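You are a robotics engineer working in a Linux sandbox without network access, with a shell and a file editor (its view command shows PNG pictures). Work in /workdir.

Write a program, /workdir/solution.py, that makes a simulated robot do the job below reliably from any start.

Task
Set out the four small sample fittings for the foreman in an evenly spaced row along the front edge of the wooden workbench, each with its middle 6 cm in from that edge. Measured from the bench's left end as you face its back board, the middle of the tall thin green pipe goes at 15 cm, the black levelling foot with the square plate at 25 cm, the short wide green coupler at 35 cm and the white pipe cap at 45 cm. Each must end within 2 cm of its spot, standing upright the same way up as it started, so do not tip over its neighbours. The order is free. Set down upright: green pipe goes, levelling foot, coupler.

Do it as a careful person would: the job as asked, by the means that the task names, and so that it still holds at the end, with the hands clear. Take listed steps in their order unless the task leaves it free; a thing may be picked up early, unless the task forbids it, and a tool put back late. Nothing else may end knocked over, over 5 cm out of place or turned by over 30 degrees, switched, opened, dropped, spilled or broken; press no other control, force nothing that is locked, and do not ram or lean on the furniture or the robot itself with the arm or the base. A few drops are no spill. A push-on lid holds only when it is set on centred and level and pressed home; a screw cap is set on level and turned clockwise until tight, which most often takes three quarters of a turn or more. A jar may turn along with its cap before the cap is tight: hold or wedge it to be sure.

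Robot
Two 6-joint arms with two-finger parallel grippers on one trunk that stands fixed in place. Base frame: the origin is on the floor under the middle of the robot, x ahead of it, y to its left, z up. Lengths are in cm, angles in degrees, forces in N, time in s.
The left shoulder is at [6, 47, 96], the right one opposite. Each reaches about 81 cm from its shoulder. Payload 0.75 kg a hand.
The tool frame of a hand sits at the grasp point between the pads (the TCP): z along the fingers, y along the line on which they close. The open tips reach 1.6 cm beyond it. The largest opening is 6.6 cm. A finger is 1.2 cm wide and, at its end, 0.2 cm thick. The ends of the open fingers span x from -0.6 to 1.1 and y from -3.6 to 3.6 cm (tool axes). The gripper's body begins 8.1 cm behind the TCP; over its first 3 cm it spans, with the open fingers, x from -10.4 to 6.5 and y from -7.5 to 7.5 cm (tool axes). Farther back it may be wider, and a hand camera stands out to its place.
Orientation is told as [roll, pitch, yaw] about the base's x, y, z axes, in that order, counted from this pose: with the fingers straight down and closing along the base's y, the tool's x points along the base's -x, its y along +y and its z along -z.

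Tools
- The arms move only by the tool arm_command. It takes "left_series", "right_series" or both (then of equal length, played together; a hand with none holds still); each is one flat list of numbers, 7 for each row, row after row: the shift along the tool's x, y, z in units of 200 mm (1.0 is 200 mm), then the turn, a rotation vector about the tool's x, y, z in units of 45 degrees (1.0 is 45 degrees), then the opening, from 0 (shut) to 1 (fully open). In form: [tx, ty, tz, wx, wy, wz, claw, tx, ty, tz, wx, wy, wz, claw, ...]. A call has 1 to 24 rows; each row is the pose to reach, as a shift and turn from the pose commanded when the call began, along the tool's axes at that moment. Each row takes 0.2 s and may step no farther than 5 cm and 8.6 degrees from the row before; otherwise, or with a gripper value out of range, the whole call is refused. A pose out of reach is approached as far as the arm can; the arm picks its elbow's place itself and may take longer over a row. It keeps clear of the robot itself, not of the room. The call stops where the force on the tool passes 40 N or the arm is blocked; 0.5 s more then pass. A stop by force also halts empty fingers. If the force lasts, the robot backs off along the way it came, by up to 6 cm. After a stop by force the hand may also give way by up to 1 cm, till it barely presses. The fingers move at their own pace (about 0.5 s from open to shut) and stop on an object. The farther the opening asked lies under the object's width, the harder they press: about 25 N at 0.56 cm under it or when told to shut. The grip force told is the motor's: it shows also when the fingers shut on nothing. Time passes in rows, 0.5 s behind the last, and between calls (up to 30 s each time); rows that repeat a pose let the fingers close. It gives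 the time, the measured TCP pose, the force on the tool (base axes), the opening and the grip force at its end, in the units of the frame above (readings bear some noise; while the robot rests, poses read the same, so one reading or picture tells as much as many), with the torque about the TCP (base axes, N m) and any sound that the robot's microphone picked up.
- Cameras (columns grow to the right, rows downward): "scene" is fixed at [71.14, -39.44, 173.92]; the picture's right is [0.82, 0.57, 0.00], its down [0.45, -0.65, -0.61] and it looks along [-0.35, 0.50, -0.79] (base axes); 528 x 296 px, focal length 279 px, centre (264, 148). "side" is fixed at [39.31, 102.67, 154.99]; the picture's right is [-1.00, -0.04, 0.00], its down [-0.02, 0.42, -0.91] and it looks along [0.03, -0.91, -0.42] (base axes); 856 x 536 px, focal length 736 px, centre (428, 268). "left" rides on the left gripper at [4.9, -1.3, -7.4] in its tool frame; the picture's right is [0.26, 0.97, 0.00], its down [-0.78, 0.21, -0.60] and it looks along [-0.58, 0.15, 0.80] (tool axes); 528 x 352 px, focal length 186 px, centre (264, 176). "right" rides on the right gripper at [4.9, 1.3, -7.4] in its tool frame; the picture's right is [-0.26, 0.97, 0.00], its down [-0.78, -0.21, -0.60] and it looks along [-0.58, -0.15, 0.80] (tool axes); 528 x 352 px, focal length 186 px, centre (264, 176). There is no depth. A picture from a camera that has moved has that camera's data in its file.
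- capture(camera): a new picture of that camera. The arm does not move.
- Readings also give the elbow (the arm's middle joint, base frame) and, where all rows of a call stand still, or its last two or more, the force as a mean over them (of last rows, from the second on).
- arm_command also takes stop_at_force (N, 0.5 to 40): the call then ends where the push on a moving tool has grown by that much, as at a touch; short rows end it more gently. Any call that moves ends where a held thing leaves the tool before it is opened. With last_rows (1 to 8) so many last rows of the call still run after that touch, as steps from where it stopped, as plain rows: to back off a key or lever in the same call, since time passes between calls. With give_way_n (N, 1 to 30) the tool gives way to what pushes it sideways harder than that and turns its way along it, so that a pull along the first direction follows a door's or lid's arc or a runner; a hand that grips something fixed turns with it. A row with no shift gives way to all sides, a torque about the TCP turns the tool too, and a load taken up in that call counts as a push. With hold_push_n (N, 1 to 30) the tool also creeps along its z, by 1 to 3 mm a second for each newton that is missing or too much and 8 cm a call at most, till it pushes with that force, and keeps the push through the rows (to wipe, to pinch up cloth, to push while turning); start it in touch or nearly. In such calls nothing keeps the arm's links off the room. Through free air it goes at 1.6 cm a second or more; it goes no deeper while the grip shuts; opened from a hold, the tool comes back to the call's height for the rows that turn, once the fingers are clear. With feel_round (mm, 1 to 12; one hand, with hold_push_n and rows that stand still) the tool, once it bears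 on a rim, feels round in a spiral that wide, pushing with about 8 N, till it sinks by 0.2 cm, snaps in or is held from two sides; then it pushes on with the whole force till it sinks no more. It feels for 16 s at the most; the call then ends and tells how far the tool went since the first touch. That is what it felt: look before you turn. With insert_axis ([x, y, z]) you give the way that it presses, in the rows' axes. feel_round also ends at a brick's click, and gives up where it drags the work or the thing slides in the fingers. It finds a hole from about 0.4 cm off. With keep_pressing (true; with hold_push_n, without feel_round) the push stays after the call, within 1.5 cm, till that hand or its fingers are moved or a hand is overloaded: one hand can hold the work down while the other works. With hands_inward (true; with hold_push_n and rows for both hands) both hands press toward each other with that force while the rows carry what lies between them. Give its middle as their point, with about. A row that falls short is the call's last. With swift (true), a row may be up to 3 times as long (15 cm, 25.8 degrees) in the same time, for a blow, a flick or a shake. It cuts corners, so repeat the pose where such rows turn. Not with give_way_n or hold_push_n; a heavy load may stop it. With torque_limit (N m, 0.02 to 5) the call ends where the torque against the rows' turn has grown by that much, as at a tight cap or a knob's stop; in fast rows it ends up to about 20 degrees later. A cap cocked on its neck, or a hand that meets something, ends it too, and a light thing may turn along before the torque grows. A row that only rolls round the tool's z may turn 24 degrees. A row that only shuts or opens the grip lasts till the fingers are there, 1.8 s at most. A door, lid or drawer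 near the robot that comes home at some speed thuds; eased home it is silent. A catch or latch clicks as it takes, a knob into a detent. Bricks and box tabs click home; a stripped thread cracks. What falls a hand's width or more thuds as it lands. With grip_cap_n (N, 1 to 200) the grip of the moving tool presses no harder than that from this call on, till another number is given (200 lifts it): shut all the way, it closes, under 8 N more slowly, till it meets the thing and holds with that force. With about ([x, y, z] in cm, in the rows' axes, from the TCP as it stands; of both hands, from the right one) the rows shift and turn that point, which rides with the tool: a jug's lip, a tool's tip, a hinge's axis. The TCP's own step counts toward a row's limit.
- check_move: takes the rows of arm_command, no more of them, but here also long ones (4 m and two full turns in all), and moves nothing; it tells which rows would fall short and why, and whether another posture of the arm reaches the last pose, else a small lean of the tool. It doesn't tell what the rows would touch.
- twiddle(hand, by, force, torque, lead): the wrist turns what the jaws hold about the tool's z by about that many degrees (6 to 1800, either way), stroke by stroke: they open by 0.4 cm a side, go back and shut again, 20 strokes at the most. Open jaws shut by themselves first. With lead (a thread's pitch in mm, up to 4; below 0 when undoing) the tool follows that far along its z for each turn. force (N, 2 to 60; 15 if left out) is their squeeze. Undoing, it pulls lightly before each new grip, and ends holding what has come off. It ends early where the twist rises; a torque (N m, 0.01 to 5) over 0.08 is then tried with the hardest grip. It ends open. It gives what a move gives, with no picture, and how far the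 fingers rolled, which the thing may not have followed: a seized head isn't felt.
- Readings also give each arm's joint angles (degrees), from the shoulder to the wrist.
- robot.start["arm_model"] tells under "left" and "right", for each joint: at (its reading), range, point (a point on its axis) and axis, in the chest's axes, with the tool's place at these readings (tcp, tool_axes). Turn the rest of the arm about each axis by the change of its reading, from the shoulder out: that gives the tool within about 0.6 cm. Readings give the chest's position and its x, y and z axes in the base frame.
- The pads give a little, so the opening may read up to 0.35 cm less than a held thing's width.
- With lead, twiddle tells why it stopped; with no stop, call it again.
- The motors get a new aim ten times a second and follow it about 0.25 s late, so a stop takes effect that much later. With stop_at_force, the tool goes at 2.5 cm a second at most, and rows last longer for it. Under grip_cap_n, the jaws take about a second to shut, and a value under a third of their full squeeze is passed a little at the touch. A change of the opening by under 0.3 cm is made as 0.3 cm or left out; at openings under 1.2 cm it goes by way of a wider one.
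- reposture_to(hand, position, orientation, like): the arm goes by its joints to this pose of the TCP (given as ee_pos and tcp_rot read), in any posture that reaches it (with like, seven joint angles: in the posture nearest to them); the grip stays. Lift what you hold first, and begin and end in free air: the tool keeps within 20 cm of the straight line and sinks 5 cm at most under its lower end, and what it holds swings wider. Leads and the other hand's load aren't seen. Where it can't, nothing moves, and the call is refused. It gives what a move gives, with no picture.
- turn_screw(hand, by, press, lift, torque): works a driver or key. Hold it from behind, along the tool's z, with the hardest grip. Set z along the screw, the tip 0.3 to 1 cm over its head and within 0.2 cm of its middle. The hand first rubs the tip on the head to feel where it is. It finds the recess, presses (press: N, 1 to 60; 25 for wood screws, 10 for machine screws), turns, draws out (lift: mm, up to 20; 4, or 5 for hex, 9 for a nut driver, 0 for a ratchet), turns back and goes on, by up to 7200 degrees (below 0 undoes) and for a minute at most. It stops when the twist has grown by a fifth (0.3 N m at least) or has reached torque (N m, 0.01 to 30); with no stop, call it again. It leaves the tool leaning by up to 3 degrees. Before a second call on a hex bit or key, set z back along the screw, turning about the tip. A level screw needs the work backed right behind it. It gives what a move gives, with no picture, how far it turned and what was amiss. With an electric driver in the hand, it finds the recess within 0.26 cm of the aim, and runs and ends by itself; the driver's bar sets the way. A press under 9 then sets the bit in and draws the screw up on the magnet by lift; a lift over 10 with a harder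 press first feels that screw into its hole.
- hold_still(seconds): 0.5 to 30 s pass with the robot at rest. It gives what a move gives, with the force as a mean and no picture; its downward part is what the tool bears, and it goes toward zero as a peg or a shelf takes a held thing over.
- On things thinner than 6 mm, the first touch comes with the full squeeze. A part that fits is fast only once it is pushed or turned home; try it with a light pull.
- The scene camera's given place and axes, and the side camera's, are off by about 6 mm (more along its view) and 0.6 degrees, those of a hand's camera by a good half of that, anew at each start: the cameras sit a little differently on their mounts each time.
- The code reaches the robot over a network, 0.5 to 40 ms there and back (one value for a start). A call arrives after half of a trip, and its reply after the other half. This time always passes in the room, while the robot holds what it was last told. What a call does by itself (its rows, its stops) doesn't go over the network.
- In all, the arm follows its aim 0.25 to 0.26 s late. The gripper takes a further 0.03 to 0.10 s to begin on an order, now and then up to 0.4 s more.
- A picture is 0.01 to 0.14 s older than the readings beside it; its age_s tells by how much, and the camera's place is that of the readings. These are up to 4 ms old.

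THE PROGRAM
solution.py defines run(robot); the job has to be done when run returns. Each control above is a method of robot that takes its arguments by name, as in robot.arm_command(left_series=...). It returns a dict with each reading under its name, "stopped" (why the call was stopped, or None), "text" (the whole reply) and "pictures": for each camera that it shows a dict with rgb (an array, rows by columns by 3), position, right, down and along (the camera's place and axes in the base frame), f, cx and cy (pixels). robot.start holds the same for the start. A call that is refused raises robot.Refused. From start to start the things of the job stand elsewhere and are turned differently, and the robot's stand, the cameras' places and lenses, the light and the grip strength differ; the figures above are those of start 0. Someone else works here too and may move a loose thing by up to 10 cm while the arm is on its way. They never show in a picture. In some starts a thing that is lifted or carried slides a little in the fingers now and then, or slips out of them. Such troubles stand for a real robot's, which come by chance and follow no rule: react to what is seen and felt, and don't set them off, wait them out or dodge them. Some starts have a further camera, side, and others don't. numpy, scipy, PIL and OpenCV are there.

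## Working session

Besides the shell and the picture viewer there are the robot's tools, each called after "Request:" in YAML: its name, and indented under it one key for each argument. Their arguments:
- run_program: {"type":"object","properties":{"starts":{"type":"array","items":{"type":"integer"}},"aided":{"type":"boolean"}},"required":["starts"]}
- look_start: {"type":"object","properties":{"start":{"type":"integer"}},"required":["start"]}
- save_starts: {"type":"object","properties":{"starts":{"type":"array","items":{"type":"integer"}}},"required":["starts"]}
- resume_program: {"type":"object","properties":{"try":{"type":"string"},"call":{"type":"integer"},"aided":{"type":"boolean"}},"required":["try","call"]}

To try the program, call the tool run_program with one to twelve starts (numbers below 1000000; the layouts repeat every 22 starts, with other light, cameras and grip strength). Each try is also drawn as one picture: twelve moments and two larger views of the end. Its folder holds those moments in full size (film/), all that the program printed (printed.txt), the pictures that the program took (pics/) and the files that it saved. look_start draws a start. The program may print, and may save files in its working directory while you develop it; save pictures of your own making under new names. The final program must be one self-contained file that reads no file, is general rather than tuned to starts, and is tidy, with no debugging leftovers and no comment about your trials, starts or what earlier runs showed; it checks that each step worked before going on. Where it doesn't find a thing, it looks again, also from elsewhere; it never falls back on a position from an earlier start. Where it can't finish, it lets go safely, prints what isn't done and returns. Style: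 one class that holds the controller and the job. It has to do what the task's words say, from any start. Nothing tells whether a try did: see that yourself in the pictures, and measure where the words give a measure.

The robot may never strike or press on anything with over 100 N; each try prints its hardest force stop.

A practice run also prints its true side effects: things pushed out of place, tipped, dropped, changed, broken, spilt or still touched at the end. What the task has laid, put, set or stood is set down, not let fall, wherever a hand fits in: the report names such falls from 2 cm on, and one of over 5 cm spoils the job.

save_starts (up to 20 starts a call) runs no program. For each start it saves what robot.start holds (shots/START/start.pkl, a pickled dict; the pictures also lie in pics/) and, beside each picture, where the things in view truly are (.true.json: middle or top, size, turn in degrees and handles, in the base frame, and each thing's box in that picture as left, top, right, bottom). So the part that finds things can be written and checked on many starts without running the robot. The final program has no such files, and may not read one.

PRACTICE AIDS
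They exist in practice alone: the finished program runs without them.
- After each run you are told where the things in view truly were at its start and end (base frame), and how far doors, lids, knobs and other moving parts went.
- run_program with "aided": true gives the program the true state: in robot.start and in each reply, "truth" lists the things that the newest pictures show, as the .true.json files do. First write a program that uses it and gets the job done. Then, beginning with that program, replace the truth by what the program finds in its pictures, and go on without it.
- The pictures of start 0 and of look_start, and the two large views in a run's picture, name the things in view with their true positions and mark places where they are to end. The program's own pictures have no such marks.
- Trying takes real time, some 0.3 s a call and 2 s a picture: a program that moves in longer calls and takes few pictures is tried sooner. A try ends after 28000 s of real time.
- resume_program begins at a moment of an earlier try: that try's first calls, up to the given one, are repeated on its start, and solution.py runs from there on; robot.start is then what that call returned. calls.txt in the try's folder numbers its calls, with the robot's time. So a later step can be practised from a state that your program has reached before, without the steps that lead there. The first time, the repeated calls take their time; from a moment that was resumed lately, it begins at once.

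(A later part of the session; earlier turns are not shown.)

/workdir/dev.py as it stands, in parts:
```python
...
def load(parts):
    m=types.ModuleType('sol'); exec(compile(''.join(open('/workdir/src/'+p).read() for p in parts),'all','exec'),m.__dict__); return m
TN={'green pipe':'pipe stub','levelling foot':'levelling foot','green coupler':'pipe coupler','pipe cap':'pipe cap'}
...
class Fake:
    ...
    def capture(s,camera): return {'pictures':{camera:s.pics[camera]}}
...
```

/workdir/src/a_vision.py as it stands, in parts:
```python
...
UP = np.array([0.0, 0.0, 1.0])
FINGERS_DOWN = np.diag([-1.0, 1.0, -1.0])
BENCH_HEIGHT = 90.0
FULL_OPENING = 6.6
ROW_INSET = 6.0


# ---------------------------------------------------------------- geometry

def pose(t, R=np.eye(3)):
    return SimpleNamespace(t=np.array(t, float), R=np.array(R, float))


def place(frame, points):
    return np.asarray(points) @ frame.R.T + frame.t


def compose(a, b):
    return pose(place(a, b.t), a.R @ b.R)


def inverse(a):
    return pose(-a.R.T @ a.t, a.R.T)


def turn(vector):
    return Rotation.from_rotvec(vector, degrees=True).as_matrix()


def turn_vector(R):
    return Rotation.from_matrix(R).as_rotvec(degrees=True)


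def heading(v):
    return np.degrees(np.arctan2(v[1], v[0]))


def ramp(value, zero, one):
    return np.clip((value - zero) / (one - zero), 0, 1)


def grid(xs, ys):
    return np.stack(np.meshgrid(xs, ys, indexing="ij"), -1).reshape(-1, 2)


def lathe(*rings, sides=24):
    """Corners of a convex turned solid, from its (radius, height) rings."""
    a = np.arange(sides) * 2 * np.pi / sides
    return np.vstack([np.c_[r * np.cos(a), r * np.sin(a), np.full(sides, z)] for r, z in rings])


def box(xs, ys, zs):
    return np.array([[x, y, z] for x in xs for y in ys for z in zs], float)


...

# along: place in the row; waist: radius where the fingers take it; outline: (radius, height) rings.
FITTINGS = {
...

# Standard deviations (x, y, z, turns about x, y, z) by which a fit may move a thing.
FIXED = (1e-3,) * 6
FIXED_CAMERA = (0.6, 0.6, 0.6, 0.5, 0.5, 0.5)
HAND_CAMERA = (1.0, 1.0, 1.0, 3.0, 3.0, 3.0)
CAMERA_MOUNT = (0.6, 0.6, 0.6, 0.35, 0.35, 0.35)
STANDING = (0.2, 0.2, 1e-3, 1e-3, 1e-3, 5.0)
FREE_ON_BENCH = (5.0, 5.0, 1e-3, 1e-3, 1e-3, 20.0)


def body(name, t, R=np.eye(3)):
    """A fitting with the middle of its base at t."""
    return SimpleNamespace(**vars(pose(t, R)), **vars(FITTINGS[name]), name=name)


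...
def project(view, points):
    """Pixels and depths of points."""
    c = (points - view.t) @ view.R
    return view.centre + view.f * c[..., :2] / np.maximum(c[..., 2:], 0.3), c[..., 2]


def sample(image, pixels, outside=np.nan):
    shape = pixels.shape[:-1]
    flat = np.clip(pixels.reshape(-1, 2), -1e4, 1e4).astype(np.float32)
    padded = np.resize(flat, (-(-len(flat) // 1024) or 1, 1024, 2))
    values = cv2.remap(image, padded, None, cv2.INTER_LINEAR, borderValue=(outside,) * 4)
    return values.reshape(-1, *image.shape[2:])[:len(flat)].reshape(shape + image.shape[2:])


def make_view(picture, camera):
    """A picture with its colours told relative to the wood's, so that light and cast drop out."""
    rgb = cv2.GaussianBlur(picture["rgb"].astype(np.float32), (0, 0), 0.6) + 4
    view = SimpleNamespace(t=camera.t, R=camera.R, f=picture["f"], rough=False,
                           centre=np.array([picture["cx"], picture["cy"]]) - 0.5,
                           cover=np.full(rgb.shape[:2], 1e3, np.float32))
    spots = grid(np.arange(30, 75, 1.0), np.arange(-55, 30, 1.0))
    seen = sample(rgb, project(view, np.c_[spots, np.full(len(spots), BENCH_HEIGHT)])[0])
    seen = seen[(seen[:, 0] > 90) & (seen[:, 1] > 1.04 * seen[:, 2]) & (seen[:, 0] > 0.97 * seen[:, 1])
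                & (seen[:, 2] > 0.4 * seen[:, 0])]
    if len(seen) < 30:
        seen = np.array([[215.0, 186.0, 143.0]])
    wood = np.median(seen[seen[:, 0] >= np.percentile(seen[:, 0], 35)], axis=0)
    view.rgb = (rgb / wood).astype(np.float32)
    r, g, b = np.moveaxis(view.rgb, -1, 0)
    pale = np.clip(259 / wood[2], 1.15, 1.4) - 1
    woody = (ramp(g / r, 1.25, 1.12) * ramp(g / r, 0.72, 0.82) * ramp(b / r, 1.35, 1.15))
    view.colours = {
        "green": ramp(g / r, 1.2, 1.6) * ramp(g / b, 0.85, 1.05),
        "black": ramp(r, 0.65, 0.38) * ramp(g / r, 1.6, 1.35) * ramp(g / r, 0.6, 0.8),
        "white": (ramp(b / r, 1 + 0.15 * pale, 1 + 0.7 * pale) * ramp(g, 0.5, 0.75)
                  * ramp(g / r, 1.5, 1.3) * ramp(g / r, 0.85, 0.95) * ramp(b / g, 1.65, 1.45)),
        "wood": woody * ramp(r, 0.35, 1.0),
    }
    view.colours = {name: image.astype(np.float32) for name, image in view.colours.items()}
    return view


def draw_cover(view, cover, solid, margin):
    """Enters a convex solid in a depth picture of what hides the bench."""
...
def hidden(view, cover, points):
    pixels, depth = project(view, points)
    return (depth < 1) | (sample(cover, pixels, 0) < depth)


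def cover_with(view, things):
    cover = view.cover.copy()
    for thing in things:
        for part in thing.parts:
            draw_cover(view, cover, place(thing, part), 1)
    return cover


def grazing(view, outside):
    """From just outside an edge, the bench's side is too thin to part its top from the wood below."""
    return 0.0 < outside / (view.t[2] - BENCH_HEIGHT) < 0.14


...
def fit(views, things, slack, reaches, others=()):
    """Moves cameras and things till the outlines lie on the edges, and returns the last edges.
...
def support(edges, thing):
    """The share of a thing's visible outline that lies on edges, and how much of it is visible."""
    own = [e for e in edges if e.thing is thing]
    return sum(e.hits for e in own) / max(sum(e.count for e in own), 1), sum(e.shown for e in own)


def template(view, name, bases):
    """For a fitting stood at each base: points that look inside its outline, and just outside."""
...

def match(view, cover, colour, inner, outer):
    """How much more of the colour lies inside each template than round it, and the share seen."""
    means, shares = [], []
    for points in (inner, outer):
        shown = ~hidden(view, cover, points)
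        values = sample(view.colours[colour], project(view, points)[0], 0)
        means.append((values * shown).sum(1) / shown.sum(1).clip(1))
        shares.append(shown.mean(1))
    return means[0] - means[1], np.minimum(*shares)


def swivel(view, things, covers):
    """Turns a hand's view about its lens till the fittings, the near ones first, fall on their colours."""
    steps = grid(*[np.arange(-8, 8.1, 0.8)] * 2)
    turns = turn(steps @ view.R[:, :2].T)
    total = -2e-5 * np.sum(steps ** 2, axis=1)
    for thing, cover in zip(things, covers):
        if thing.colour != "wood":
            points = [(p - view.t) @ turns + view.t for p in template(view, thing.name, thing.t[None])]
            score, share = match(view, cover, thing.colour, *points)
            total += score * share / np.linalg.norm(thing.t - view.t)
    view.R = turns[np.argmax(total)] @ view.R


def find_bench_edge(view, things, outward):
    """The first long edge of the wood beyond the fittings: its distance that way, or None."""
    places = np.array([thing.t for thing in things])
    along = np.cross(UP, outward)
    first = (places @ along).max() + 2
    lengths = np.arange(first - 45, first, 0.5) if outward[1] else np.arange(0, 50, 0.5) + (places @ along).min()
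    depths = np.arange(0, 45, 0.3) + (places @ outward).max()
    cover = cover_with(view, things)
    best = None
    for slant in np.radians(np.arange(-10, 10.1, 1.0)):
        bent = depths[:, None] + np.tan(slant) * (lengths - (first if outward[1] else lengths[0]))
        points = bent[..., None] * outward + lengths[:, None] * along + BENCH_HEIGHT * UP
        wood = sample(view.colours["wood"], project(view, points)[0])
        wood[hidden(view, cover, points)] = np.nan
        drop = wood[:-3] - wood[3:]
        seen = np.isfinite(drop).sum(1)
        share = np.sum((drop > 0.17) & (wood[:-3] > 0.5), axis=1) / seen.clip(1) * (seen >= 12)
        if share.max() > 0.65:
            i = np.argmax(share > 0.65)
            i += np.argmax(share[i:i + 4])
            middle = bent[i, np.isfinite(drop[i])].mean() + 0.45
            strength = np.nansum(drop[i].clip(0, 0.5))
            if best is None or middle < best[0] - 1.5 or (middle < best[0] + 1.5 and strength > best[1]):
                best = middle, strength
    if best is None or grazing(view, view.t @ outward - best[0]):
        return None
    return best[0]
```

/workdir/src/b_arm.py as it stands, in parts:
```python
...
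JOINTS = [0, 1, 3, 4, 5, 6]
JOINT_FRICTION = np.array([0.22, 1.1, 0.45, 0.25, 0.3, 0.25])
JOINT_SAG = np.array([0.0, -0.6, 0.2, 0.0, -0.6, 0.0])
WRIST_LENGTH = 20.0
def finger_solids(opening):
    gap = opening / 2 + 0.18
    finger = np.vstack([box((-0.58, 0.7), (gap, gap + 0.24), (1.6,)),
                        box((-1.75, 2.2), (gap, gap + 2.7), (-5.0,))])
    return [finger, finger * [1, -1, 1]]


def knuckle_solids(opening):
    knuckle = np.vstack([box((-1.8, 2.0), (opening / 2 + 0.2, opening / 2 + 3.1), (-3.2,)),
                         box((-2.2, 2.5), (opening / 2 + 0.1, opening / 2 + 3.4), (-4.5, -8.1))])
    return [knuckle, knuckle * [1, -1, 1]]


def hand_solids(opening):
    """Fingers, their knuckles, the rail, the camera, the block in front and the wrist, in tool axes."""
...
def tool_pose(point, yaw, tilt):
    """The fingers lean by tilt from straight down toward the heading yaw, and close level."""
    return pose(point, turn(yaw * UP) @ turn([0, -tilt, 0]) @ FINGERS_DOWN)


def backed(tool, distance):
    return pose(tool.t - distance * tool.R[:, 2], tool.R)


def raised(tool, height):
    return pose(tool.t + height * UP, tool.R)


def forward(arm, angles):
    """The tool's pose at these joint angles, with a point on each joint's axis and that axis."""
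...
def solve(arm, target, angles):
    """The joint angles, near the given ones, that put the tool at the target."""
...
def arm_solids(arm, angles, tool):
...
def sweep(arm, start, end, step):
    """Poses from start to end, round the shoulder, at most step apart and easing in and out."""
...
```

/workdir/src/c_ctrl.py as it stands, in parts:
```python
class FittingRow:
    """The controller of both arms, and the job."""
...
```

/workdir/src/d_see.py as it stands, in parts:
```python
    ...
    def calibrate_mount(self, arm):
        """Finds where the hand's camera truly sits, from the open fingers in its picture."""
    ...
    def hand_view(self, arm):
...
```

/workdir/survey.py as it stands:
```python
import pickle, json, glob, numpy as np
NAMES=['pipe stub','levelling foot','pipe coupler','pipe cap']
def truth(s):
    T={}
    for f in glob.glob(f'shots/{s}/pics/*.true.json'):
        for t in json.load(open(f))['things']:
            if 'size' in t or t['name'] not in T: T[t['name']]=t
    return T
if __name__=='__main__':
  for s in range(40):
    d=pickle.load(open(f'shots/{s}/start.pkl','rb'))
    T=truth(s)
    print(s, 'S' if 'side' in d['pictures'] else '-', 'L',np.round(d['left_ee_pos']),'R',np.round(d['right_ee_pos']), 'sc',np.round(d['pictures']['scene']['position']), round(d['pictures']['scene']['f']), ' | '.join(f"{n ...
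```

View /workdir/v/m1.png

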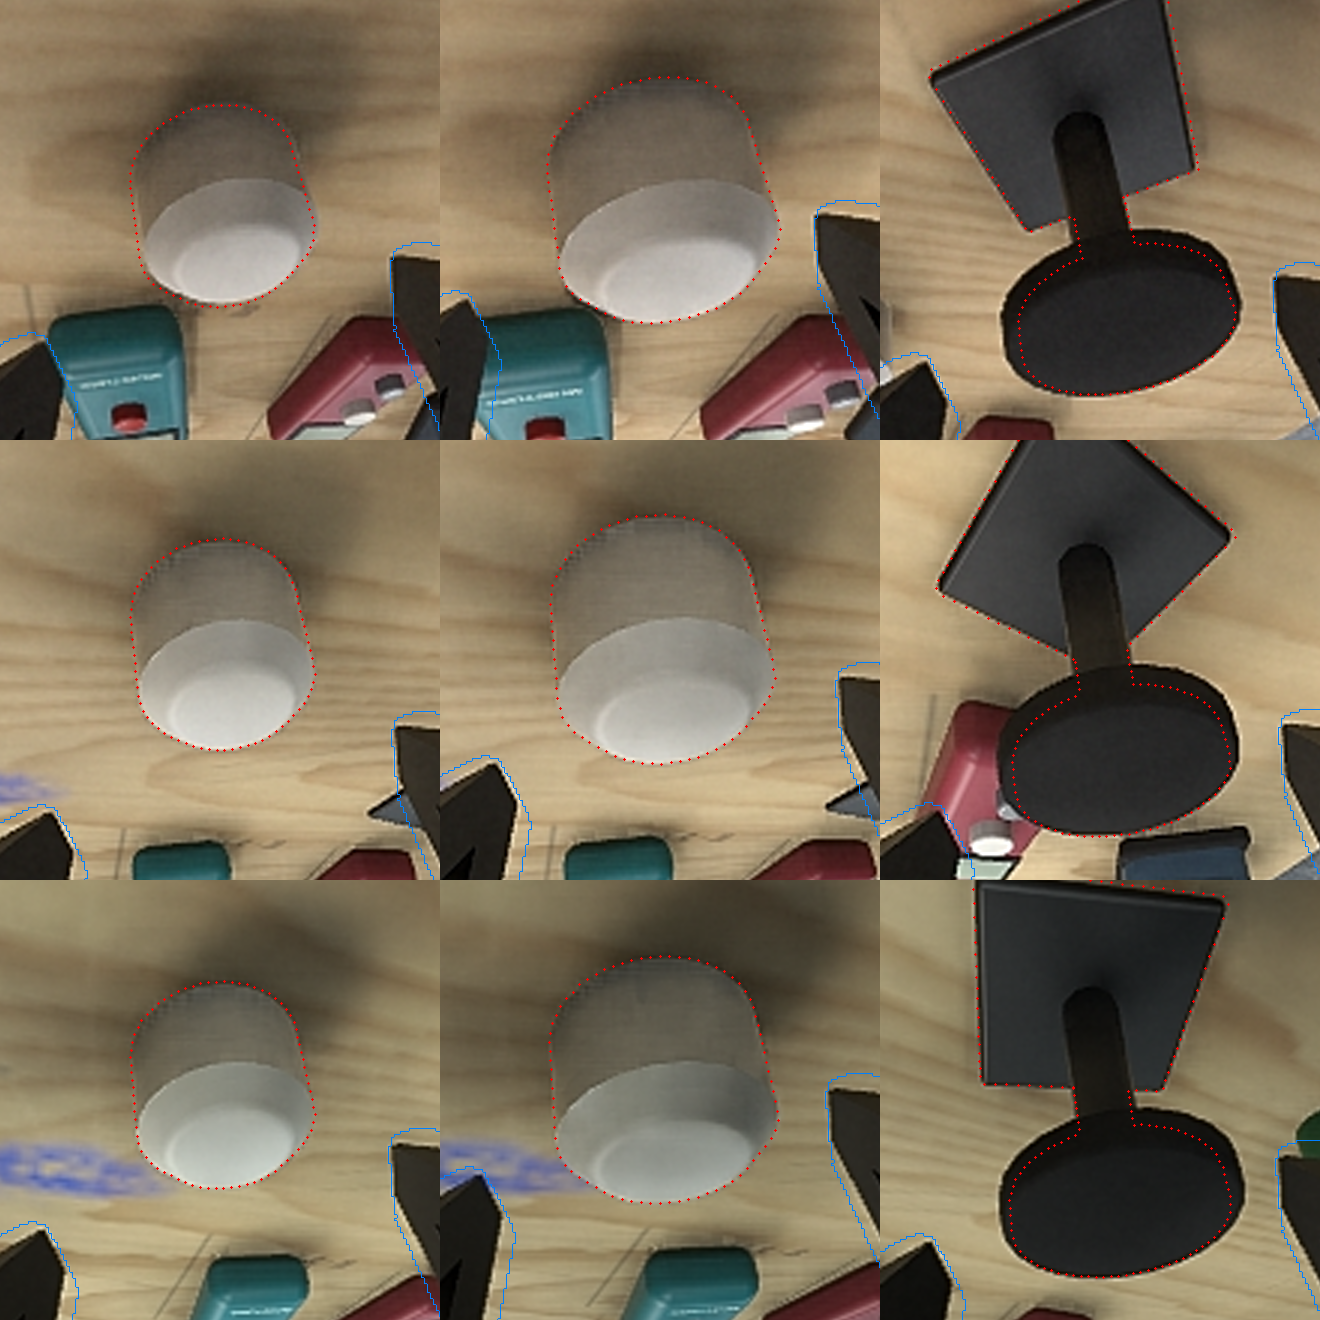

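```bash
cd /workdir && cat > tv5.py <<'EOF'
from dev import *
from survey import truth
from scipy.optimize import least_squares
S=load(['a_vision.py','b_arm.py','c_ctrl.py','d_see.py'])
def parts(p): return [S.box((-p[0],p[0]),(-p[0],p[0]),(0,p[1])),S.lathe((p[2],p[1]),(p[2],p[4]),sides=12),S.lathe((p[3],p[4]),(p[3],p[5]))]
D=[]
for s in (1,13,59):
    log,fixed,parked,T,C,st=pickle.load(open(f'runs/006_start{s}/log.pkl','rb')); C=np.array(C)
    R=Fake(st); j=S.FittingRow(R)
    for a in j.arms: j.calibrate_mount(a)
    th=[S.body(n,[*T[k][:2],90],S.turn(truth(s)[k].get('yaw',0)*S.UP)) for n,k in TN.items()]
    b=S.SimpleNamespace(**vars(S.pose([*C,90])),colour='wood',name='bench')
    for e in log:
        if 'shut' in e['tag'] or not('foot' in e['tag'] or e['tag'][0] in '0-47'): continue
        a=j.arms[e['side']=='right']; j.reading=e['reading']; R.pics[a.side]=e['pic']; v=j.hand_view(a)
        S.fit([v],th+[b],[(v,S.HAND_CAMERA)],(16,9,5,3,3)); D.append((v,th,b))
p=np.array([3,.3,.7,2.7,6.5,7.5])
for it in range(8):
    A=[];y=[]
    for v,th,b in D:
        th[1].parts=parts(p)
        x=S.fit([v],th+[b],[(v,S.HAND_CAMERA)],(5,3))[1]
        if len(x.points)<20: continue
        uv,z=S.project(v,S.place(x.thing,x.points)); m=np.sum((x.pixels-uv)*x.normals,1)
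        P=x.points; rad=np.hypot(P[:,0],P[:,1]); J=np.zeros((len(P),6))
        plate=(P[:,2]<=p[1]+1e-6)&(rad>2); disc=(P[:,2]>=p[4]-1e-6)&(rad>2); stem=~plate&~disc
        def d(dP): return np.sum((S.project(v,S.place(x.thing,P+1e-3*dP))[0]-uv)*x.normals,1)/1e-3
        r=d(P*[1,1,0]/rad[:,None]); up=d(P*0+[0,0,1]); k=((P[:,2]-p[4])/(p[5]-p[4]))
        J[:,0]=plate*r*rad/p[0]; J[:,1]=plate*up*P[:,2]/p[1]; J[:,2]=stem*r; J[:,3]=disc*r; J[:,4]=disc*up*(1-k); J[:,5]=disc*up*k
        w=1/np.sqrt(1+(m/.7)**2); A.append(J*w[:,None]); y.append(m*w)
    A=np.vstack(A); y=np.concatenate(y); p=p+np.linalg.lstsq(A,y,rcond=None)[0]; print(np.round(p,3).tolist(),y.std(),len(y))
EOF
python3 tv5.py
```

```text
[2.966, 0.378, 0.75, 2.756, 6.572, 7.439] 0.3383779560476013 2562
[2.946, 0.416, 0.766, 2.772, 6.591, 7.422] 0.2706518862986833 2562
[2.935, 0.437, 0.773, 2.774, 6.597, 7.418] 0.2577646648166353 2559
[2.928, 0.451, 0.777, 2.774, 6.6, 7.418] 0.2559284718252856 2559
[2.924, 0.46, 0.777, 2.773, 6.602, 7.42] 0.2545984007263014 2555
[2.921, 0.466, 0.777, 2.773, 6.605, 7.421] 0.25426227503973825 2549
[2.919, 0.47, 0.777, 2.773, 6.607, 7.423] 0.25423437072375293 2551
[2.918, 0.474, 0.776, 2.772, 6.609, 7.424] 0.25463904624161515 2552
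```

```bash
cd /workdir && python3 - <<'EOF'
import re
p='src/a_vision.py'; s=open(p).read()
a=s.index('# along: place in the row'); b=s.index('# Standard deviations')
s=s[:a]+'''# along: place in the row; grip, waist: height and radius where the fingers take it;
# outline: (radius, height) rings to look for; drums: (radius, top) to keep clear of.
FITTINGS = {
    "green pipe": SimpleNamespace(
        along=15.0, colour="green", radius=1.2, grip=6.3, waist=1.2, height=9.0,
        outline=[(1.2, 0.0), (1.2, 3.0), (1.2, 6.0), (1.2, 9.0)], drums=[(1.2, 9.0)],
        parts=[lathe((1.2, 0.0), (1.2, 8.9))]),
    "levelling foot": SimpleNamespace(
        along=25.0, colour="black", radius=4.2, grip=6.7, waist=2.8, height=7.5,
        outline=[(3.0, 0.3), (0.8, 3.5), (2.8, 7.5)], drums=[(4.2, 0.5), (2.8, 7.5)],
        parts=[box((-2.93, 2.93), (-2.93, 2.93), (0, 0.47)), lathe((0.78, 0.47), (0.78, 6.6), sides=12),
               lathe((2.78, 6.6), (2.78, 7.43))]),
    "green coupler": SimpleNamespace(
        along=35.0, colour="green", radius=1.75, grip=2.7, waist=1.75, height=4.2,
        outline=[(1.75, 0.0), (1.75, 2.1), (1.75, 4.2)], drums=[(1.75, 4.2)],
        parts=[lathe((1.74, 0.0), (1.74, 4.2))]),
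    "pipe cap": SimpleNamespace(
        along=45.0, colour="white", radius=2.6, grip=2.4, waist=2.6, height=3.6,
        outline=[(2.6, 0.0), (2.6, 1.5), (2.6, 2.9)], drums=[(2.6, 3.6)],
        parts=[lathe((2.58, 0.0), (2.58, 2.9), (1.9, 3.6))]),
}

'''+s[b:]
s=s.replace('''HAND_CAMERA = (1.0, 1.0, 1.0, 3.0, 3.0, 3.0)
''','''HAND_CAMERA = (0.7, 0.7, 0.7, 3.0, 3.0, 3.0)
HAND_CAMERA_AFTER_FIX = (0.3, 0.3, 0.3, 1.2, 1.2, 1.2)
''').replace('''FREE_ON_BENCH = (5.0, 5.0, 1e-3, 1e-3, 1e-3, 20.0)
''','''FREE_ON_BENCH = (5.0, 5.0, 1e-3, 1e-3, 1e-3, 20.0)
IN_FINGERS = (0.5, 0.5, 1.0, 8.0, 8.0, 3.0)
''').replace("FIXED = (1e-3,) * 6\n","")
s=s.replace('ramp(b / r, 1 + 0.15 * pale, 1 + 0.7 * pale) * ramp(g, 0.5, 0.75)','ramp(b / r, 1 + 0.15 * pale, 1 + 0.6 * pale) * ramp(g, 0.35, 0.58)')
s=s.replace('''        "wood": woody * ramp(r, 0.35, 1.0),
''','''        "wood": woody * ramp(r, 0.35, 1.0),
        "shaded wood": woody * ramp(r, 0.3, 0.5),
''')
open(p,'w').write(s)
EOF
python3 tv4.py | tail -4; python3 tv4.py | grep "pipe cap"; python3 tv3.py | grep corner
```

```text
green pipe [(-1, 398, -0.08, -0.01), (0.05, 1310, 0.11, 0.012), (8.15, 357, -0.19, -0.022)]
levelling foot [(-1, 1317, -0.32, -0.041), (0.05, 2124, -0.07, -0.009), (6.65, 966, -0.04, -0.004)]
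green coupler [(-1, 606, -0.09, -0.011), (0.05, 609, -0.21, -0.023), (3.35, 137, -0.05, -0.005), (4.15, 643, -0.0, -0.0)]
pipe cap [(-1, 748, -0.04, -0.005), (0.05, 416, -0.07, -0.008), (2.75, 587, -0.04, -0.005), (3.5500000000000003, 290, -0.26, -0.034)]
1 r pipe cap top       [-0.05 -0.46 -0.13] [-1.2  1.3  1. ]  foot 13/13 +0.02 pler 71/76 -0.13  cap 60/80 -0.08 ench 31/31 +0.02
1 r pipe cap 9         [-0.06 -0.38 -0.4 ] [-1.1  1.5  1.2]  foot 30/32 -0.01 pler 77/80 -0.12  cap 55/80 -0.26 ench 11/11 +0.05
1 r pipe cap 5         [-0.03 -0.52 -0.26] [-1.1  0.6  1.4]  pler 67/73 +0.02  cap 52/80 -0.29
13 r pipe cap top       [-0.1   0.15  0.33] [ 0.6 -0.6  1.9]  pipe 29/29 +0.02 foot 59/59 -0.20 pler 74/74 -0.08  cap 74/80 -0.07 ench 22/23 -0.00
13 r pipe cap 9         [-0.17  0.26  0.26] [ 0.4 -0.5  1.6]  foot 19/28 -0.18 pler 80/80 -0.16  cap 63/80 -0.23
13 r pipe cap 5         [-0.17  0.25  0.3 ] [ 0.2 -0.6  1.5]  foot 28/30 -0.25 pler 80/80 -0.17  cap 62/80 -0.36
59 r pipe cap top       [-0.15 -0.11 -0.08] [0.9 0.8 0.4]  pipe 67/68 +0.30 foot 123/124 -0.10 pler 21/22 -0.03  cap 71/80 -0.19 ench 14/19 +0.05
59 r pipe cap 9         [-0.08 -0.11  0.03] [0.8 0.7 0.2]  pipe 13/13 -0.04 foot 118/128 -0.22 pler 24/28 +0.01  cap 58/80 -0.28
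59 r pipe cap 5         [-0.14 -0.01 -0.04] [ 1.  -0.1 -0.1]  foot 78/83 -0.29  cap 56/80 -0.36
pipe cap [(-1, 748, -0.04, -0.005), (0.05, 416, -0.07, -0.008), (2.75, 587, -0.04, -0.005), (3.5500000000000003, 290, -0.26, -0.034)]
  corner [0.53 0.82] -0.42 foot [ 0.03 -0.24] 0.99 pipe [ 0.04 -0.06] 0.95 pler [ 0.14 -0.4 ] 0.90  cap [ 0.14 -0.29] 0.87 1.8
  corner [0.67 0.81] -0.75 foot [ 0.01 -0.24] 0.99 pipe [ 0.03 -0.06] 0.96 pler [ 0.08 -0.39] 0.96  cap [ 0.09 -0.28] 0.84 1.3
  corner [0.12 0.09] -0.0 foot [ 0.09 -0.12] 0.98 pipe [0.01 0.02] 0.92 pler [ 0.11 -0.27] 1.00  cap [ 0.09 -0.25] 0.85 1.7
  corner [0.24 0.24] -0.11 foot [ 0.12 -0.14] 0.98 pipe [0.02 0.01] 0.93 pler [ 0.13 -0.35] 1.00  cap [ 0.1  -0.32] 0.84 1.2
  corner [ 0.03 -0.08] 0.04 foot [-0.01 -0.05] 1.00 pipe [-0.01  0.01] 0.97 pler [ 0.03 -0.14] 0.97  cap [ 0.03 -0.12] 0.91 1.8
  corner [ 0.14 -0.16] -0.13 foot [ 0.01 -0.1 ] 1.00 pipe [ 0.01 -0.01] 0.98 pler [ 0.07 -0.23] 0.94  cap [ 0.06 -0.17] 0.91 1.3
```

```bash
cd /workdir && python3 - <<'EOF'
p='src/a_vision.py'; s=open(p).read()
a=s.index('def find_bench_edge')
s=s[:a]+'''def likeness(views, name, bases, others):
    """View by view, how well a fitting on wood matches at each base, and how much of it is seen."""
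    for view in views:
        cover = cover_with(view, others)
        inner, outer = template(view, name, bases)
        score, share = match(view, cover, FITTINGS[name].colour, inner, outer)
        ground = colour_at(view, cover, "shaded wood", outer[:, :7])[0]
        yield score * ramp(ground, 0.15, 0.6) * share, share


def candidates(views, name, others, bench):
    """Places where a fitting may stand, each with a score; the views may be a little off."""
    xs, ys = np.arange(22, 85, 0.5), np.arange(-70, 50, 0.5)
    bases = np.c_[grid(xs, ys), np.full(len(xs) * len(ys), BENCH_HEIGHT)]
    total, weight = np.zeros(len(bases)), np.full(len(bases), 0.3)
    for score, share in likeness(views, name, bases, others):
        score = score.reshape(len(xs), len(ys))
        total += (0.7 * maximum_filter(score, 5) + 0.3 * gaussian_filter(score, 2)).ravel()
        weight += share
    total /= weight
    if bench is not None:
        inside = place(inverse(bench), bases)
        total[(inside[:, 0] < 0) | (inside[:, 1] > 0)] = 0
    for _ in range(3):
        base = bases[np.argmax(total)]
        if total.max() < 0.17:
            return
        total[np.linalg.norm(bases - base, axis=1) < 3] = 0
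        for yaw in (0, 30, 60) if name == "levelling foot" else (0,):
            thing, trials = body(name, base, turn(yaw * UP)), [copy(view) for view in views]
            slack = [(thing, FREE_ON_BENCH)] + [(view, FIXED_CAMERA) for view in trials]
            share, seen = support(fit(trials, [thing], slack, (10, 6, 4, 3), others), thing)
            score = np.sum(list(likeness(trials, name, thing.t[None], others)), axis=(0, 2))
            if seen > 0.3 and share > 0.5 and score[0] > 0.3 * score[1]:
                yield share * score[0] / (score[1] + 0.3), thing


def find_bench_edge(view, things, outward):
    """The first long edge of the wood beyond the fittings: a point on it and its slant, or None."""
    places = np.array([thing.t for thing in things])
    along = np.cross(UP, outward)
    pivot = np.mean(places @ along)
    lengths = pivot + np.arange(-30, 30, 0.5)
    depths = np.arange(0, 45, 0.3) + (places @ outward).max()
    cover = cover_with(view, things)
    best = None
    for slant in np.arange(-10, 10.1, 1.0):
        bent = depths[:, None] + np.tan(np.radians(slant)) * (pivot - lengths)
        points = bent[..., None] * outward + lengths[:, None] * along + BENCH_HEIGHT * UP
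        wood = sample(view.colours["wood"], project(view, points)[0])
        wood[hidden(view, cover, points)] = np.nan
        drop = wood[:-3] - wood[3:]
        on_wood = np.isfinite(drop) & (wood[:-3] > 0.5)
        hits = np.sum(on_wood & (drop > 0.17), axis=1)
        share = hits / on_wood.sum(1).clip(1) * (hits >= 20)
        if share.max() > 0.7:
            i = np.argmax(share > 0.7)
            i += np.argmax(hits[i:i + 4])
            middle = points[i, on_wood[i]].mean(0) + 0.45 * outward
            depth, strength = middle @ outward, np.sum(drop[i, on_wood[i]].clip(0, 0.5))
            if best is None or depth < best[0] - 3 or (depth < best[0] + 3 and strength > best[1]):
                best = depth, strength, middle, slant
    if best is None or grazing(view, view.t @ outward - best[0]):
        return None
    return best[2:]


def find_bench(views, things):
    """The bench's top with its front left corner as origin, and whether both edges were seen."""
    front, left = ([edge for edge in (find_bench_edge(view, things, np.array(outward)) for view in views) if edge]
                   for outward in ([-1.0, 0, 0], [0, 1.0, 0]))
    R = turn(np.median([slant for _, slant in front + left] or [0]) * UP)
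    places = np.array([thing.t for thing in things]) @ R
    x = np.median([point @ R[:, 0] for point, _ in front] or [places[:, 0].min() - 15])
    y = np.median([point @ R[:, 1] for point, _ in left] or [places[:, 1].max() + 10])
    return SimpleNamespace(t=R @ [x, y, BENCH_HEIGHT], R=R, colour="wood"), bool(front and left)
'''
a=s.index('def match('); b=s.index('def swivel')
s=s[:a]+'''def colour_at(view, cover, colour, points):
    """For each row of points: the mean of a colour over those that are seen, and their share."""
    shown = ~hidden(view, cover, points)
    values = sample(view.colours[colour], project(view, points)[0], 0)
    return (values * shown).sum(1) / shown.sum(1).clip(1), shown.mean(1)


def match(view, cover, colour, inner, outer):
    """How much more of the colour lies inside each template than round it, and the share seen."""
    inside, outside = (colour_at(view, cover, colour, points) for points in (inner, outer))
    return inside[0] - outside[0], np.minimum(inside[1], outside[1])


'''+s[b:]
open(p,'w').write(s)

p='src/b_arm.py'; s=open(p).read()
s=s.replace("JOINT_FRICTION = np.array([0.22, 1.1, 0.45, 0.25, 0.3, 0.25])","JOINT_FRICTION = np.array([0.16, 0.85, 0.3, 0.17, 0.2, 0.17])")
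s+='''

# ---------------------------------------------------------------- planning

def fill(solid):
    """Points through a solid given by eight corners."""
    corners = solid.reshape(2, 2, 2, 3)
    for axis in range(3):
        low, high = np.moveaxis(corners, axis, 0)
        corners = np.linspace(low, high, int(np.linalg.norm(high - low, axis=-1).max() / 1.6) + 2, axis=axis)
    return corners.reshape(-1, 3)


HAND_POINTS = np.vstack([fill(solid) for solid in hand_solids(FULL_OPENING)[:6]])


def clearance(points, things):
    """The least distance from the points to the fittings, up to AMPLE_ROOM."""
    least = AMPLE_ROOM
    for thing in things:
        near = place(inverse(thing), points)
        spread = np.hypot(near[:, 0], near[:, 1])
        for radius, top in thing.drums:
            gaps = np.array([spread - radius, near[:, 2] - top, -near[:, 2]])
            least = min(least, (np.hypot(*gaps.clip(0)[:2]) + gaps.max(0).clip(None, 0)).min())
    return least


def reaches(arm, tool):
    """Whether the arm gets there with some bend left in its elbow and in its wrist."""
    wrist = backed(tool, WRIST_LENGTH).t - arm.shoulder
    span = np.linalg.norm(wrist)
    if not 0.3 * arm.length < span < 0.975 * arm.length:
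        return False
    slope = np.degrees(np.arcsin(wrist[2] / span) - np.arccos(span / arm.length))
    forearm = turn(heading(wrist) * UP) @ turn([0, -slope, 0])
    return tool.R[:, 2] @ forearm[:, 2] < -0.2


def entry(tool):
    """The pose back along the fingers at which the hand is above all fittings."""
    return backed(tool, max(BENCH_HEIGHT + ENTRY_HEIGHT - tool.t[2], 0) / -tool.R[2, 2])


def best_stance(arm, thing, base, tilt, others):
    """The tool's pose on a fitting stood at base that has most room on its way in; None if out of reach."""
    stances = []
    for twist in (0, -10, 10, -20, 20, -35, 35, -50, 50):
        tool = tool_pose(base + thing.grip * UP, heading(base - arm.shoulder) + twist, tilt)
        if all(reaches(arm, p) for p in (tool, raised(tool, CARRY_HEIGHT + 1), entry(tool))):
            room = clearance(np.vstack([place(backed(tool, d), HAND_POINTS) for d in (0, 2, 4, 7)]), others)
            stances.append(SimpleNamespace(tool=tool, room=room, cost=(AMPLE_ROOM - room) ** 2 + abs(twist) / 40))
            if room == AMPLE_ROOM:
                break
    return min(stances, key=lambda stance: stance.cost, default=None)


def best_route(arm, thing, start, end, bench, others):
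    """The lowest, shortest way to carry a fitting that keeps it and the hand clear; None if there is none."""
    own = np.vstack([lathe(*[(radius, z) for z in np.linspace(0, top, 5)]) for radius, top in thing.drums])
    load = np.vstack([HAND_POINTS, place(inverse(start), own + thing.t)])
    ends = place(inverse(bench), [start.t, end.t])
    spots = grid(np.arange(4, ends[:, 0].max() + 3, 3.0), np.arange(ends[:, 1].min() - 6, ends[:, 1].max() + 7, 3.0))
    halfway = turn(turn_vector(end.R @ start.R.T) / 2) @ start.R
    ways = [[start, end]] + [[start, pose(place(bench, [*spot, thing.grip]), halfway), end] for spot in spots]
    lengths = [sum(np.linalg.norm(b.t - a.t) for a, b in zip(way, way[1:])) for way in ways]
    options = [(0.05 * (length - lengths[0]) + 0.8 * (lift - CARRY_HEIGHT), lift, way)
               for length, way in zip(lengths, ways) for lift in (CARRY_HEIGHT, 6.5, 11.0)]
    best = None
    for effort, lift, way in sorted(options, key=lambda option: option[0]):
        if best is not None and effort >= best.cost:
            break
        stops = [start] + [raised(tool, lift) for tool in way] + [end]
        if all(reaches(arm, tool) for tool in stops):
            path = [tool for a, b in zip(stops, stops[1:]) for tool in sweep(arm, a, b, 3.0)]
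            points = np.vstack([place(tool, load) for tool in path])
            room = clearance(points[points[:, 2] < BENCH_HEIGHT + 12], others)
            cost = effort + (AMPLE_ROOM - room) ** 2
            if best is None or cost < best.cost:
                best = SimpleNamespace(stops=stops[1:-1], room=room, cost=cost)
    return best


def plan_move(arms, thing, base, bench, others):
    """The best arm, grasp and route to stand a fitting at base; None if there is no room or reach."""
    if any(np.linalg.norm(other.t - base) < other.radius + thing.radius + LEAST_ROOM for other in others):
        return None
    options = []
    for arm in arms:
        for tilt in range(25, 56 if thing.grip > 5 else 46, 5):
            take, leave = (best_stance(arm, thing, spot, tilt, others) for spot in (thing.t, base))
            if take and leave and min(take.room, leave.room) >= LEAST_ROOM:
                options.append(SimpleNamespace(arm=arm, thing=thing, base=base, take=take.tool, leave=leave.tool,
                                               cost=take.cost + leave.cost + abs(tilt - 30) / 15))
    for plan in sorted(options, key=lambda option: option.cost)[:3]:
        route = best_route(plan.arm, thing, plan.take, plan.leave, bench, others)
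        if route and route.room >= LEAST_ROOM:
            plan.stops, plan.cost = route.stops, plan.cost + route.cost
            return plan
    return None
'''
open(p,'w').write(s)
p='src/a_vision.py'; s=open(p).read()
s=s.replace('''ROW_INSET = 6.0
''','''ROW_INSET = 6.0
CARRY_HEIGHT = 2.2
ENTRY_HEIGHT = 15.0
TRAVEL_HEIGHT = 21.0
LEAST_ROOM = 0.7
AMPLE_ROOM = 2.5
''')
open(p,'w').write(s)
EOF
cat > src/c_ctrl.py <<'EOF'


class FittingRow:
    """The controller of both arms, and the job."""

    def __init__(self, robot):
        self.robot = robot
        self.reading = robot.start
        self.arms = [self.make_arm(side) for side in ("left", "right")]
        self.cameras = {name: self.camera_pose(picture) for name, picture in robot.start["pictures"].items()
                        if name not in ("left", "right")}
        self.bench = None
        self.things = {}
        self.tries = dict.fromkeys(FITTINGS, 0)

    # ------------------------------------------------------------ moving

    @staticmethod
    def camera_pose(picture):
        axes = np.array([picture["right"], picture["down"], picture["along"]]).T
        return pose(picture["position"], Rotation.from_matrix(axes).as_matrix())

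    def make_arm(self, side):
        model = self.reading["arm_model"][side]
        axes = np.array(model["axis"])[JOINTS]
        arm = SimpleNamespace(
            side=side, chest=pose(self.reading["chest position"], np.transpose(self.reading["chest axes"])),
            points=np.array(model["point"])[JOINTS], axes=axes / np.linalg.norm(axes, axis=1, keepdims=True),
            zero=np.array(model["at"])[JOINTS], limits=np.array(model["range"])[JOINTS].T,
            tcp=pose(model["tcp"], Rotation.from_matrix(np.transpose(model["tool_axes"])).as_matrix()),
            sag=JOINT_SAG.copy(), way=np.zeros(6), opening=FULL_OPENING,
            shift=np.zeros(3), twist=np.eye(3), load=None)
        arm.shoulder = place(arm.chest, arm.points[1])
        arm.length = np.linalg.norm(arm.points[[2, 4]] - arm.points[[1, 2]], axis=1).sum()
        arm.aim = self.read_tool(arm)
        arm.mount = compose(inverse(arm.aim), self.camera_pose(self.reading["pictures"][side]))
        return arm

    def read_tool(self, arm):
        R = Rotation.from_euler("xyz", self.reading[arm.side + "_tcp_rot"], degrees=True).as_matrix()
        return pose(self.reading[arm.side + "_ee_pos"], R @ FINGERS_DOWN)

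    def tool(self, arm):
        """Where the tool is in the map: its reading, corrected by its camera's last fix."""
        reading = self.read_tool(arm)
        return pose(reading.t + arm.shift, reading.R @ arm.twist)

    def angles(self, arm):
        return solve(arm, self.read_tool(arm), np.array(self.reading[arm.side + "_joint angles"])[JOINTS])

    def send(self, arm, aims, openings):
        """Plays poses as rows, split where a step is too long; False if the call was stopped."""
        rows, last = [], arm.aim
        for aim, opening in zip(aims, openings):
            spin = turn_vector(aim.R @ last.R.T)
            count = int(max(np.linalg.norm(aim.t - last.t) / 4.8, np.linalg.norm(spin) / 8.3)) + 1
            rows += [(pose(last.t + k * (aim.t - last.t), turn(k * spin) @ last.R), opening)
                     for k in np.arange(1, count + 1) / count]
            last = aim
        for first in range(0, len(rows), 24):
            series = []
            for aim, opening in rows[first:first + 24]:
                step = compose(inverse(arm.aim), aim)
                series += [*step.t / 20, *turn_vector(step.R) / 45, opening / FULL_OPENING]
            self.reading = self.robot.arm_command(**{arm.side + "_series": [float(v) for v in series]})
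            arm.aim, arm.opening = aim, opening
            if self.reading["stopped"]:
                arm.aim, arm.way = forward(arm, self.angles(arm) + arm.sag)[0], np.zeros(6)
                return False
        return True

    def move(self, arm, *targets, step=3.5, within=None, free=True):
        """Moves through poses of the map; with within, corrects the end till it is that near.

        Each joint is aimed past its goal by its sag and, in the way it runs, by its
        friction. The sag is learnt from where the arm comes to rest in free air.
        """
        for _ in range(4):
            start, aims = self.tool(arm), []
            angles = mark = self.angles(arm)
            for target in targets:
                for point in sweep(arm, start, target, step):
                    angles = solve(arm, pose(point.t - arm.shift, point.R @ arm.twist.T), angles)
                    running = np.abs(angles - mark) > 0.06
                    arm.way = np.where(running, np.sign(angles - mark), arm.way)
                    mark = np.where(running, angles, mark)
                    aims.append(forward(arm, angles + arm.sag + JOINT_FRICTION * arm.way)[0])
                start = target
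            if not self.send(arm, aims, [arm.opening] * len(aims)):
                return False
            if free:
                arm.sag = np.clip(arm.sag + 0.7 * (angles - self.angles(arm)), JOINT_SAG - 2.5, JOINT_SAG + 2.5)
            targets = targets[-1:]
            if within is None or np.linalg.norm(self.tool(arm).t - start.t) <= within:
                break
        return True

    def set_fingers(self, arm, *openings):
        return self.send(arm, [arm.aim] * len(openings), np.clip(openings, 0, FULL_OPENING))

    @staticmethod
    def drawn_in(arm, bearing):
        """The pose close to the shoulder in which the arm swings round."""
        point = arm.shoulder * [1, 1, 0] + turn(bearing * UP) @ [26, 0, BENCH_HEIGHT + TRAVEL_HEIGHT]
        return tool_pose(point, bearing, 5)

    def reach_out(self, arm, target):
        return self.move(arm, self.drawn_in(arm, heading(target.t - arm.shoulder)), target)

    def withdraw(self, arm):
        """Backs the hand out along its fingers and parks it out of the cameras' way."""
        tool = self.tool(arm)
        if tool.t[2] < BENCH_HEIGHT + ENTRY_HEIGHT - 1:
            self.move(arm, entry(tool), step=1.5)
        self.move(arm, self.drawn_in(arm, heading(tool.t - arm.shoulder)),
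                  self.drawn_in(arm, 60 * np.sign(arm.shoulder[1])))
EOF
cat > src/d_see.py <<'EOF'

    # ------------------------------------------------------------ seeing

    def calibrate_mount(self, arm):
        """Finds where the hand's camera truly sits, from the open fingers in its picture."""
        picture = self.robot.start["pictures"][arm.side]
        view = make_view(picture, self.camera_pose(picture))
        view.t, view.R = arm.mount.t, arm.mount.R
        rows, columns = view.cover.shape
        view.cover[3 * rows // 4:] = view.cover[:, :columns // 8] = view.cover[:, -columns // 8:] = 0
        fingers = SimpleNamespace(**vars(pose([0, 0, 0])), colour="black", parts=finger_solids(FULL_OPENING))
        if support(fit([view], [fingers], [(view, CAMERA_MOUNT)], (25, 14, 7, 3)), fingers)[0] > 0.45:
            arm.mount = pose(view.t, view.R)

    def fixed_views(self):
        solids = [solid for arm in self.arms for solid in arm_solids(arm, self.angles(arm), self.tool(arm))]
        views = []
        for name, camera in self.cameras.items():
            view = make_view(self.robot.capture(camera=name)["pictures"][name], camera)
            for solid in solids:
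                draw_cover(view, view.cover, solid, view.f / 100)
            views.append(view)
        return views

    def hand_view(self, arm, rough=False):
        tool, width = self.tool(arm), self.reading[arm.side + "_grip_width"]
        view = make_view(self.robot.capture(camera=arm.side)["pictures"][arm.side], compose(tool, arm.mount))
        for solid in finger_solids(width) + knuckle_solids(width):
            draw_cover(view, view.cover, place(tool, solid), 4)
        view.cover[view.cover < 100] = 0
        view.rough, view.arm, view.reading = rough, arm, self.read_tool(arm)
        return view

    @staticmethod
    def adopt_fix(view):
        """Corrects an arm's readings by a fitted view of its hand, if that is believable."""
        tool = compose(view, inverse(view.arm.mount))
        shift, twist = tool.t - view.reading.t, view.reading.R.T @ tool.R
        believable = np.linalg.norm(shift) < 2.8 and np.linalg.norm(turn_vector(twist)) < 11
        if believable:
            view.arm.shift, view.arm.twist = shift, twist
        return believable

    def search(self, views):
        """Looks for the fittings that the map lacks, and enters the likeliest first."""
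        others = list(self.things.values())
        found = [candidate for name in FITTINGS if name not in self.things
                 for candidate in candidates(views, name, others, self.bench)]
        for _, thing in sorted(found, key=lambda candidate: -candidate[0]):
            if thing.name not in self.things and all(
                    np.linalg.norm(thing.t - other.t) > thing.waist + other.waist - 0.5
                    for other in self.things.values()):
                self.things[thing.name] = thing

    def drop_unseen(self, edges):
        """Takes those fittings off the map whose places are in view and don't show them."""
        supports = {name: support(edges, thing) for name, thing in self.things.items()}
        gone = [name for name, (share, seen) in supports.items() if seen > 0.5 and share < 0.4]
        for name in gone:
            del self.things[name]
        return bool(gone)

    def all_in_place(self, views):
        """Follows the fittings in fixed views; False if one is no longer where the map had it."""
        things = list(self.things.values())
        return not self.drop_unseen(fit(views, things, [(thing, STANDING) for thing in things], (4, 3)))

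    def look_round(self, arm, along, headings):
        """Views from the hand, with its camera just inside the front edge."""
        views = []
        for yaw in headings:
            point = place(self.bench, [5, -along, TRAVEL_HEIGHT]) + turn(yaw * UP) @ [6, 0, 0]
            lookout = tool_pose(point, yaw, 12)
            while not reaches(arm, lookout) and np.linalg.norm(lookout.t - arm.shoulder) > 35:
                lookout.t -= turn(heading(point - arm.shoulder) * UP)[:, 0]
            if self.move(arm, lookout) if views else self.reach_out(arm, lookout):
                views.append(self.hand_view(arm, rough=True))
        self.withdraw(arm)
        return views

    def adjust(self, fixed, hands, with_bench):
        """Fits all cameras, the fittings and the bench to one another."""
        things = list(self.things.values())
        cameras = [(view, FIXED_CAMERA) for view in fixed] + [(view, HAND_CAMERA) for view in hands]
        things += [self.bench] * with_bench
        edges = fit(fixed + hands, things, cameras + [(thing, FREE_ON_BENCH) for thing in things], (14, 9, 6, 4, 3))
        return edges

    def survey(self):
        """Maps the bench and the fittings anew; looks from further places while something is missing."""
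        fixed, hands = self.fixed_views(), []
        self.things = {}
        self.search(fixed)
        for lookouts in LOOKOUTS:
            if self.bench is None or not self.bench.seen:
                self.bench = find_bench(fixed + hands, list(self.things.values()))
            for arm, (along, headings) in zip(self.arms, lookouts):
                hands += self.look_round(arm, along, headings)
            for _ in range(2):
                self.drop_unseen(self.adjust(fixed, hands, False))
                if len(self.things) == len(FITTINGS):
                    break
                self.search(fixed + hands)
            self.bench = find_bench(fixed + hands, list(self.things.values()))
            if self.bench.seen and len(self.things) == len(FITTINGS):
                break
        self.adjust(fixed, hands, True)
        self.cameras = {name: pose(view.t, view.R) for name, view in zip(self.cameras, fixed)}
        for view in hands:
            self.adopt_fix(view)

    def sight(self, arm, thing, first=False):
        """Places the tool by its camera, and the fitting before it; False if that isn't there."""
        view = self.hand_view(arm, rough=first)
        slack = [(view, HAND_CAMERA if first else HAND_CAMERA_AFTER_FIX), (thing, SIGHTED)]
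        edges = fit([view], [*self.things.values(), self.bench], slack, (16, 9, 5, 3, 3))
        share, seen = support(edges, thing)
        return share > 0.45 and seen > 0.25 and self.adopt_fix(view)
EOF
```

```text
(no output)
```

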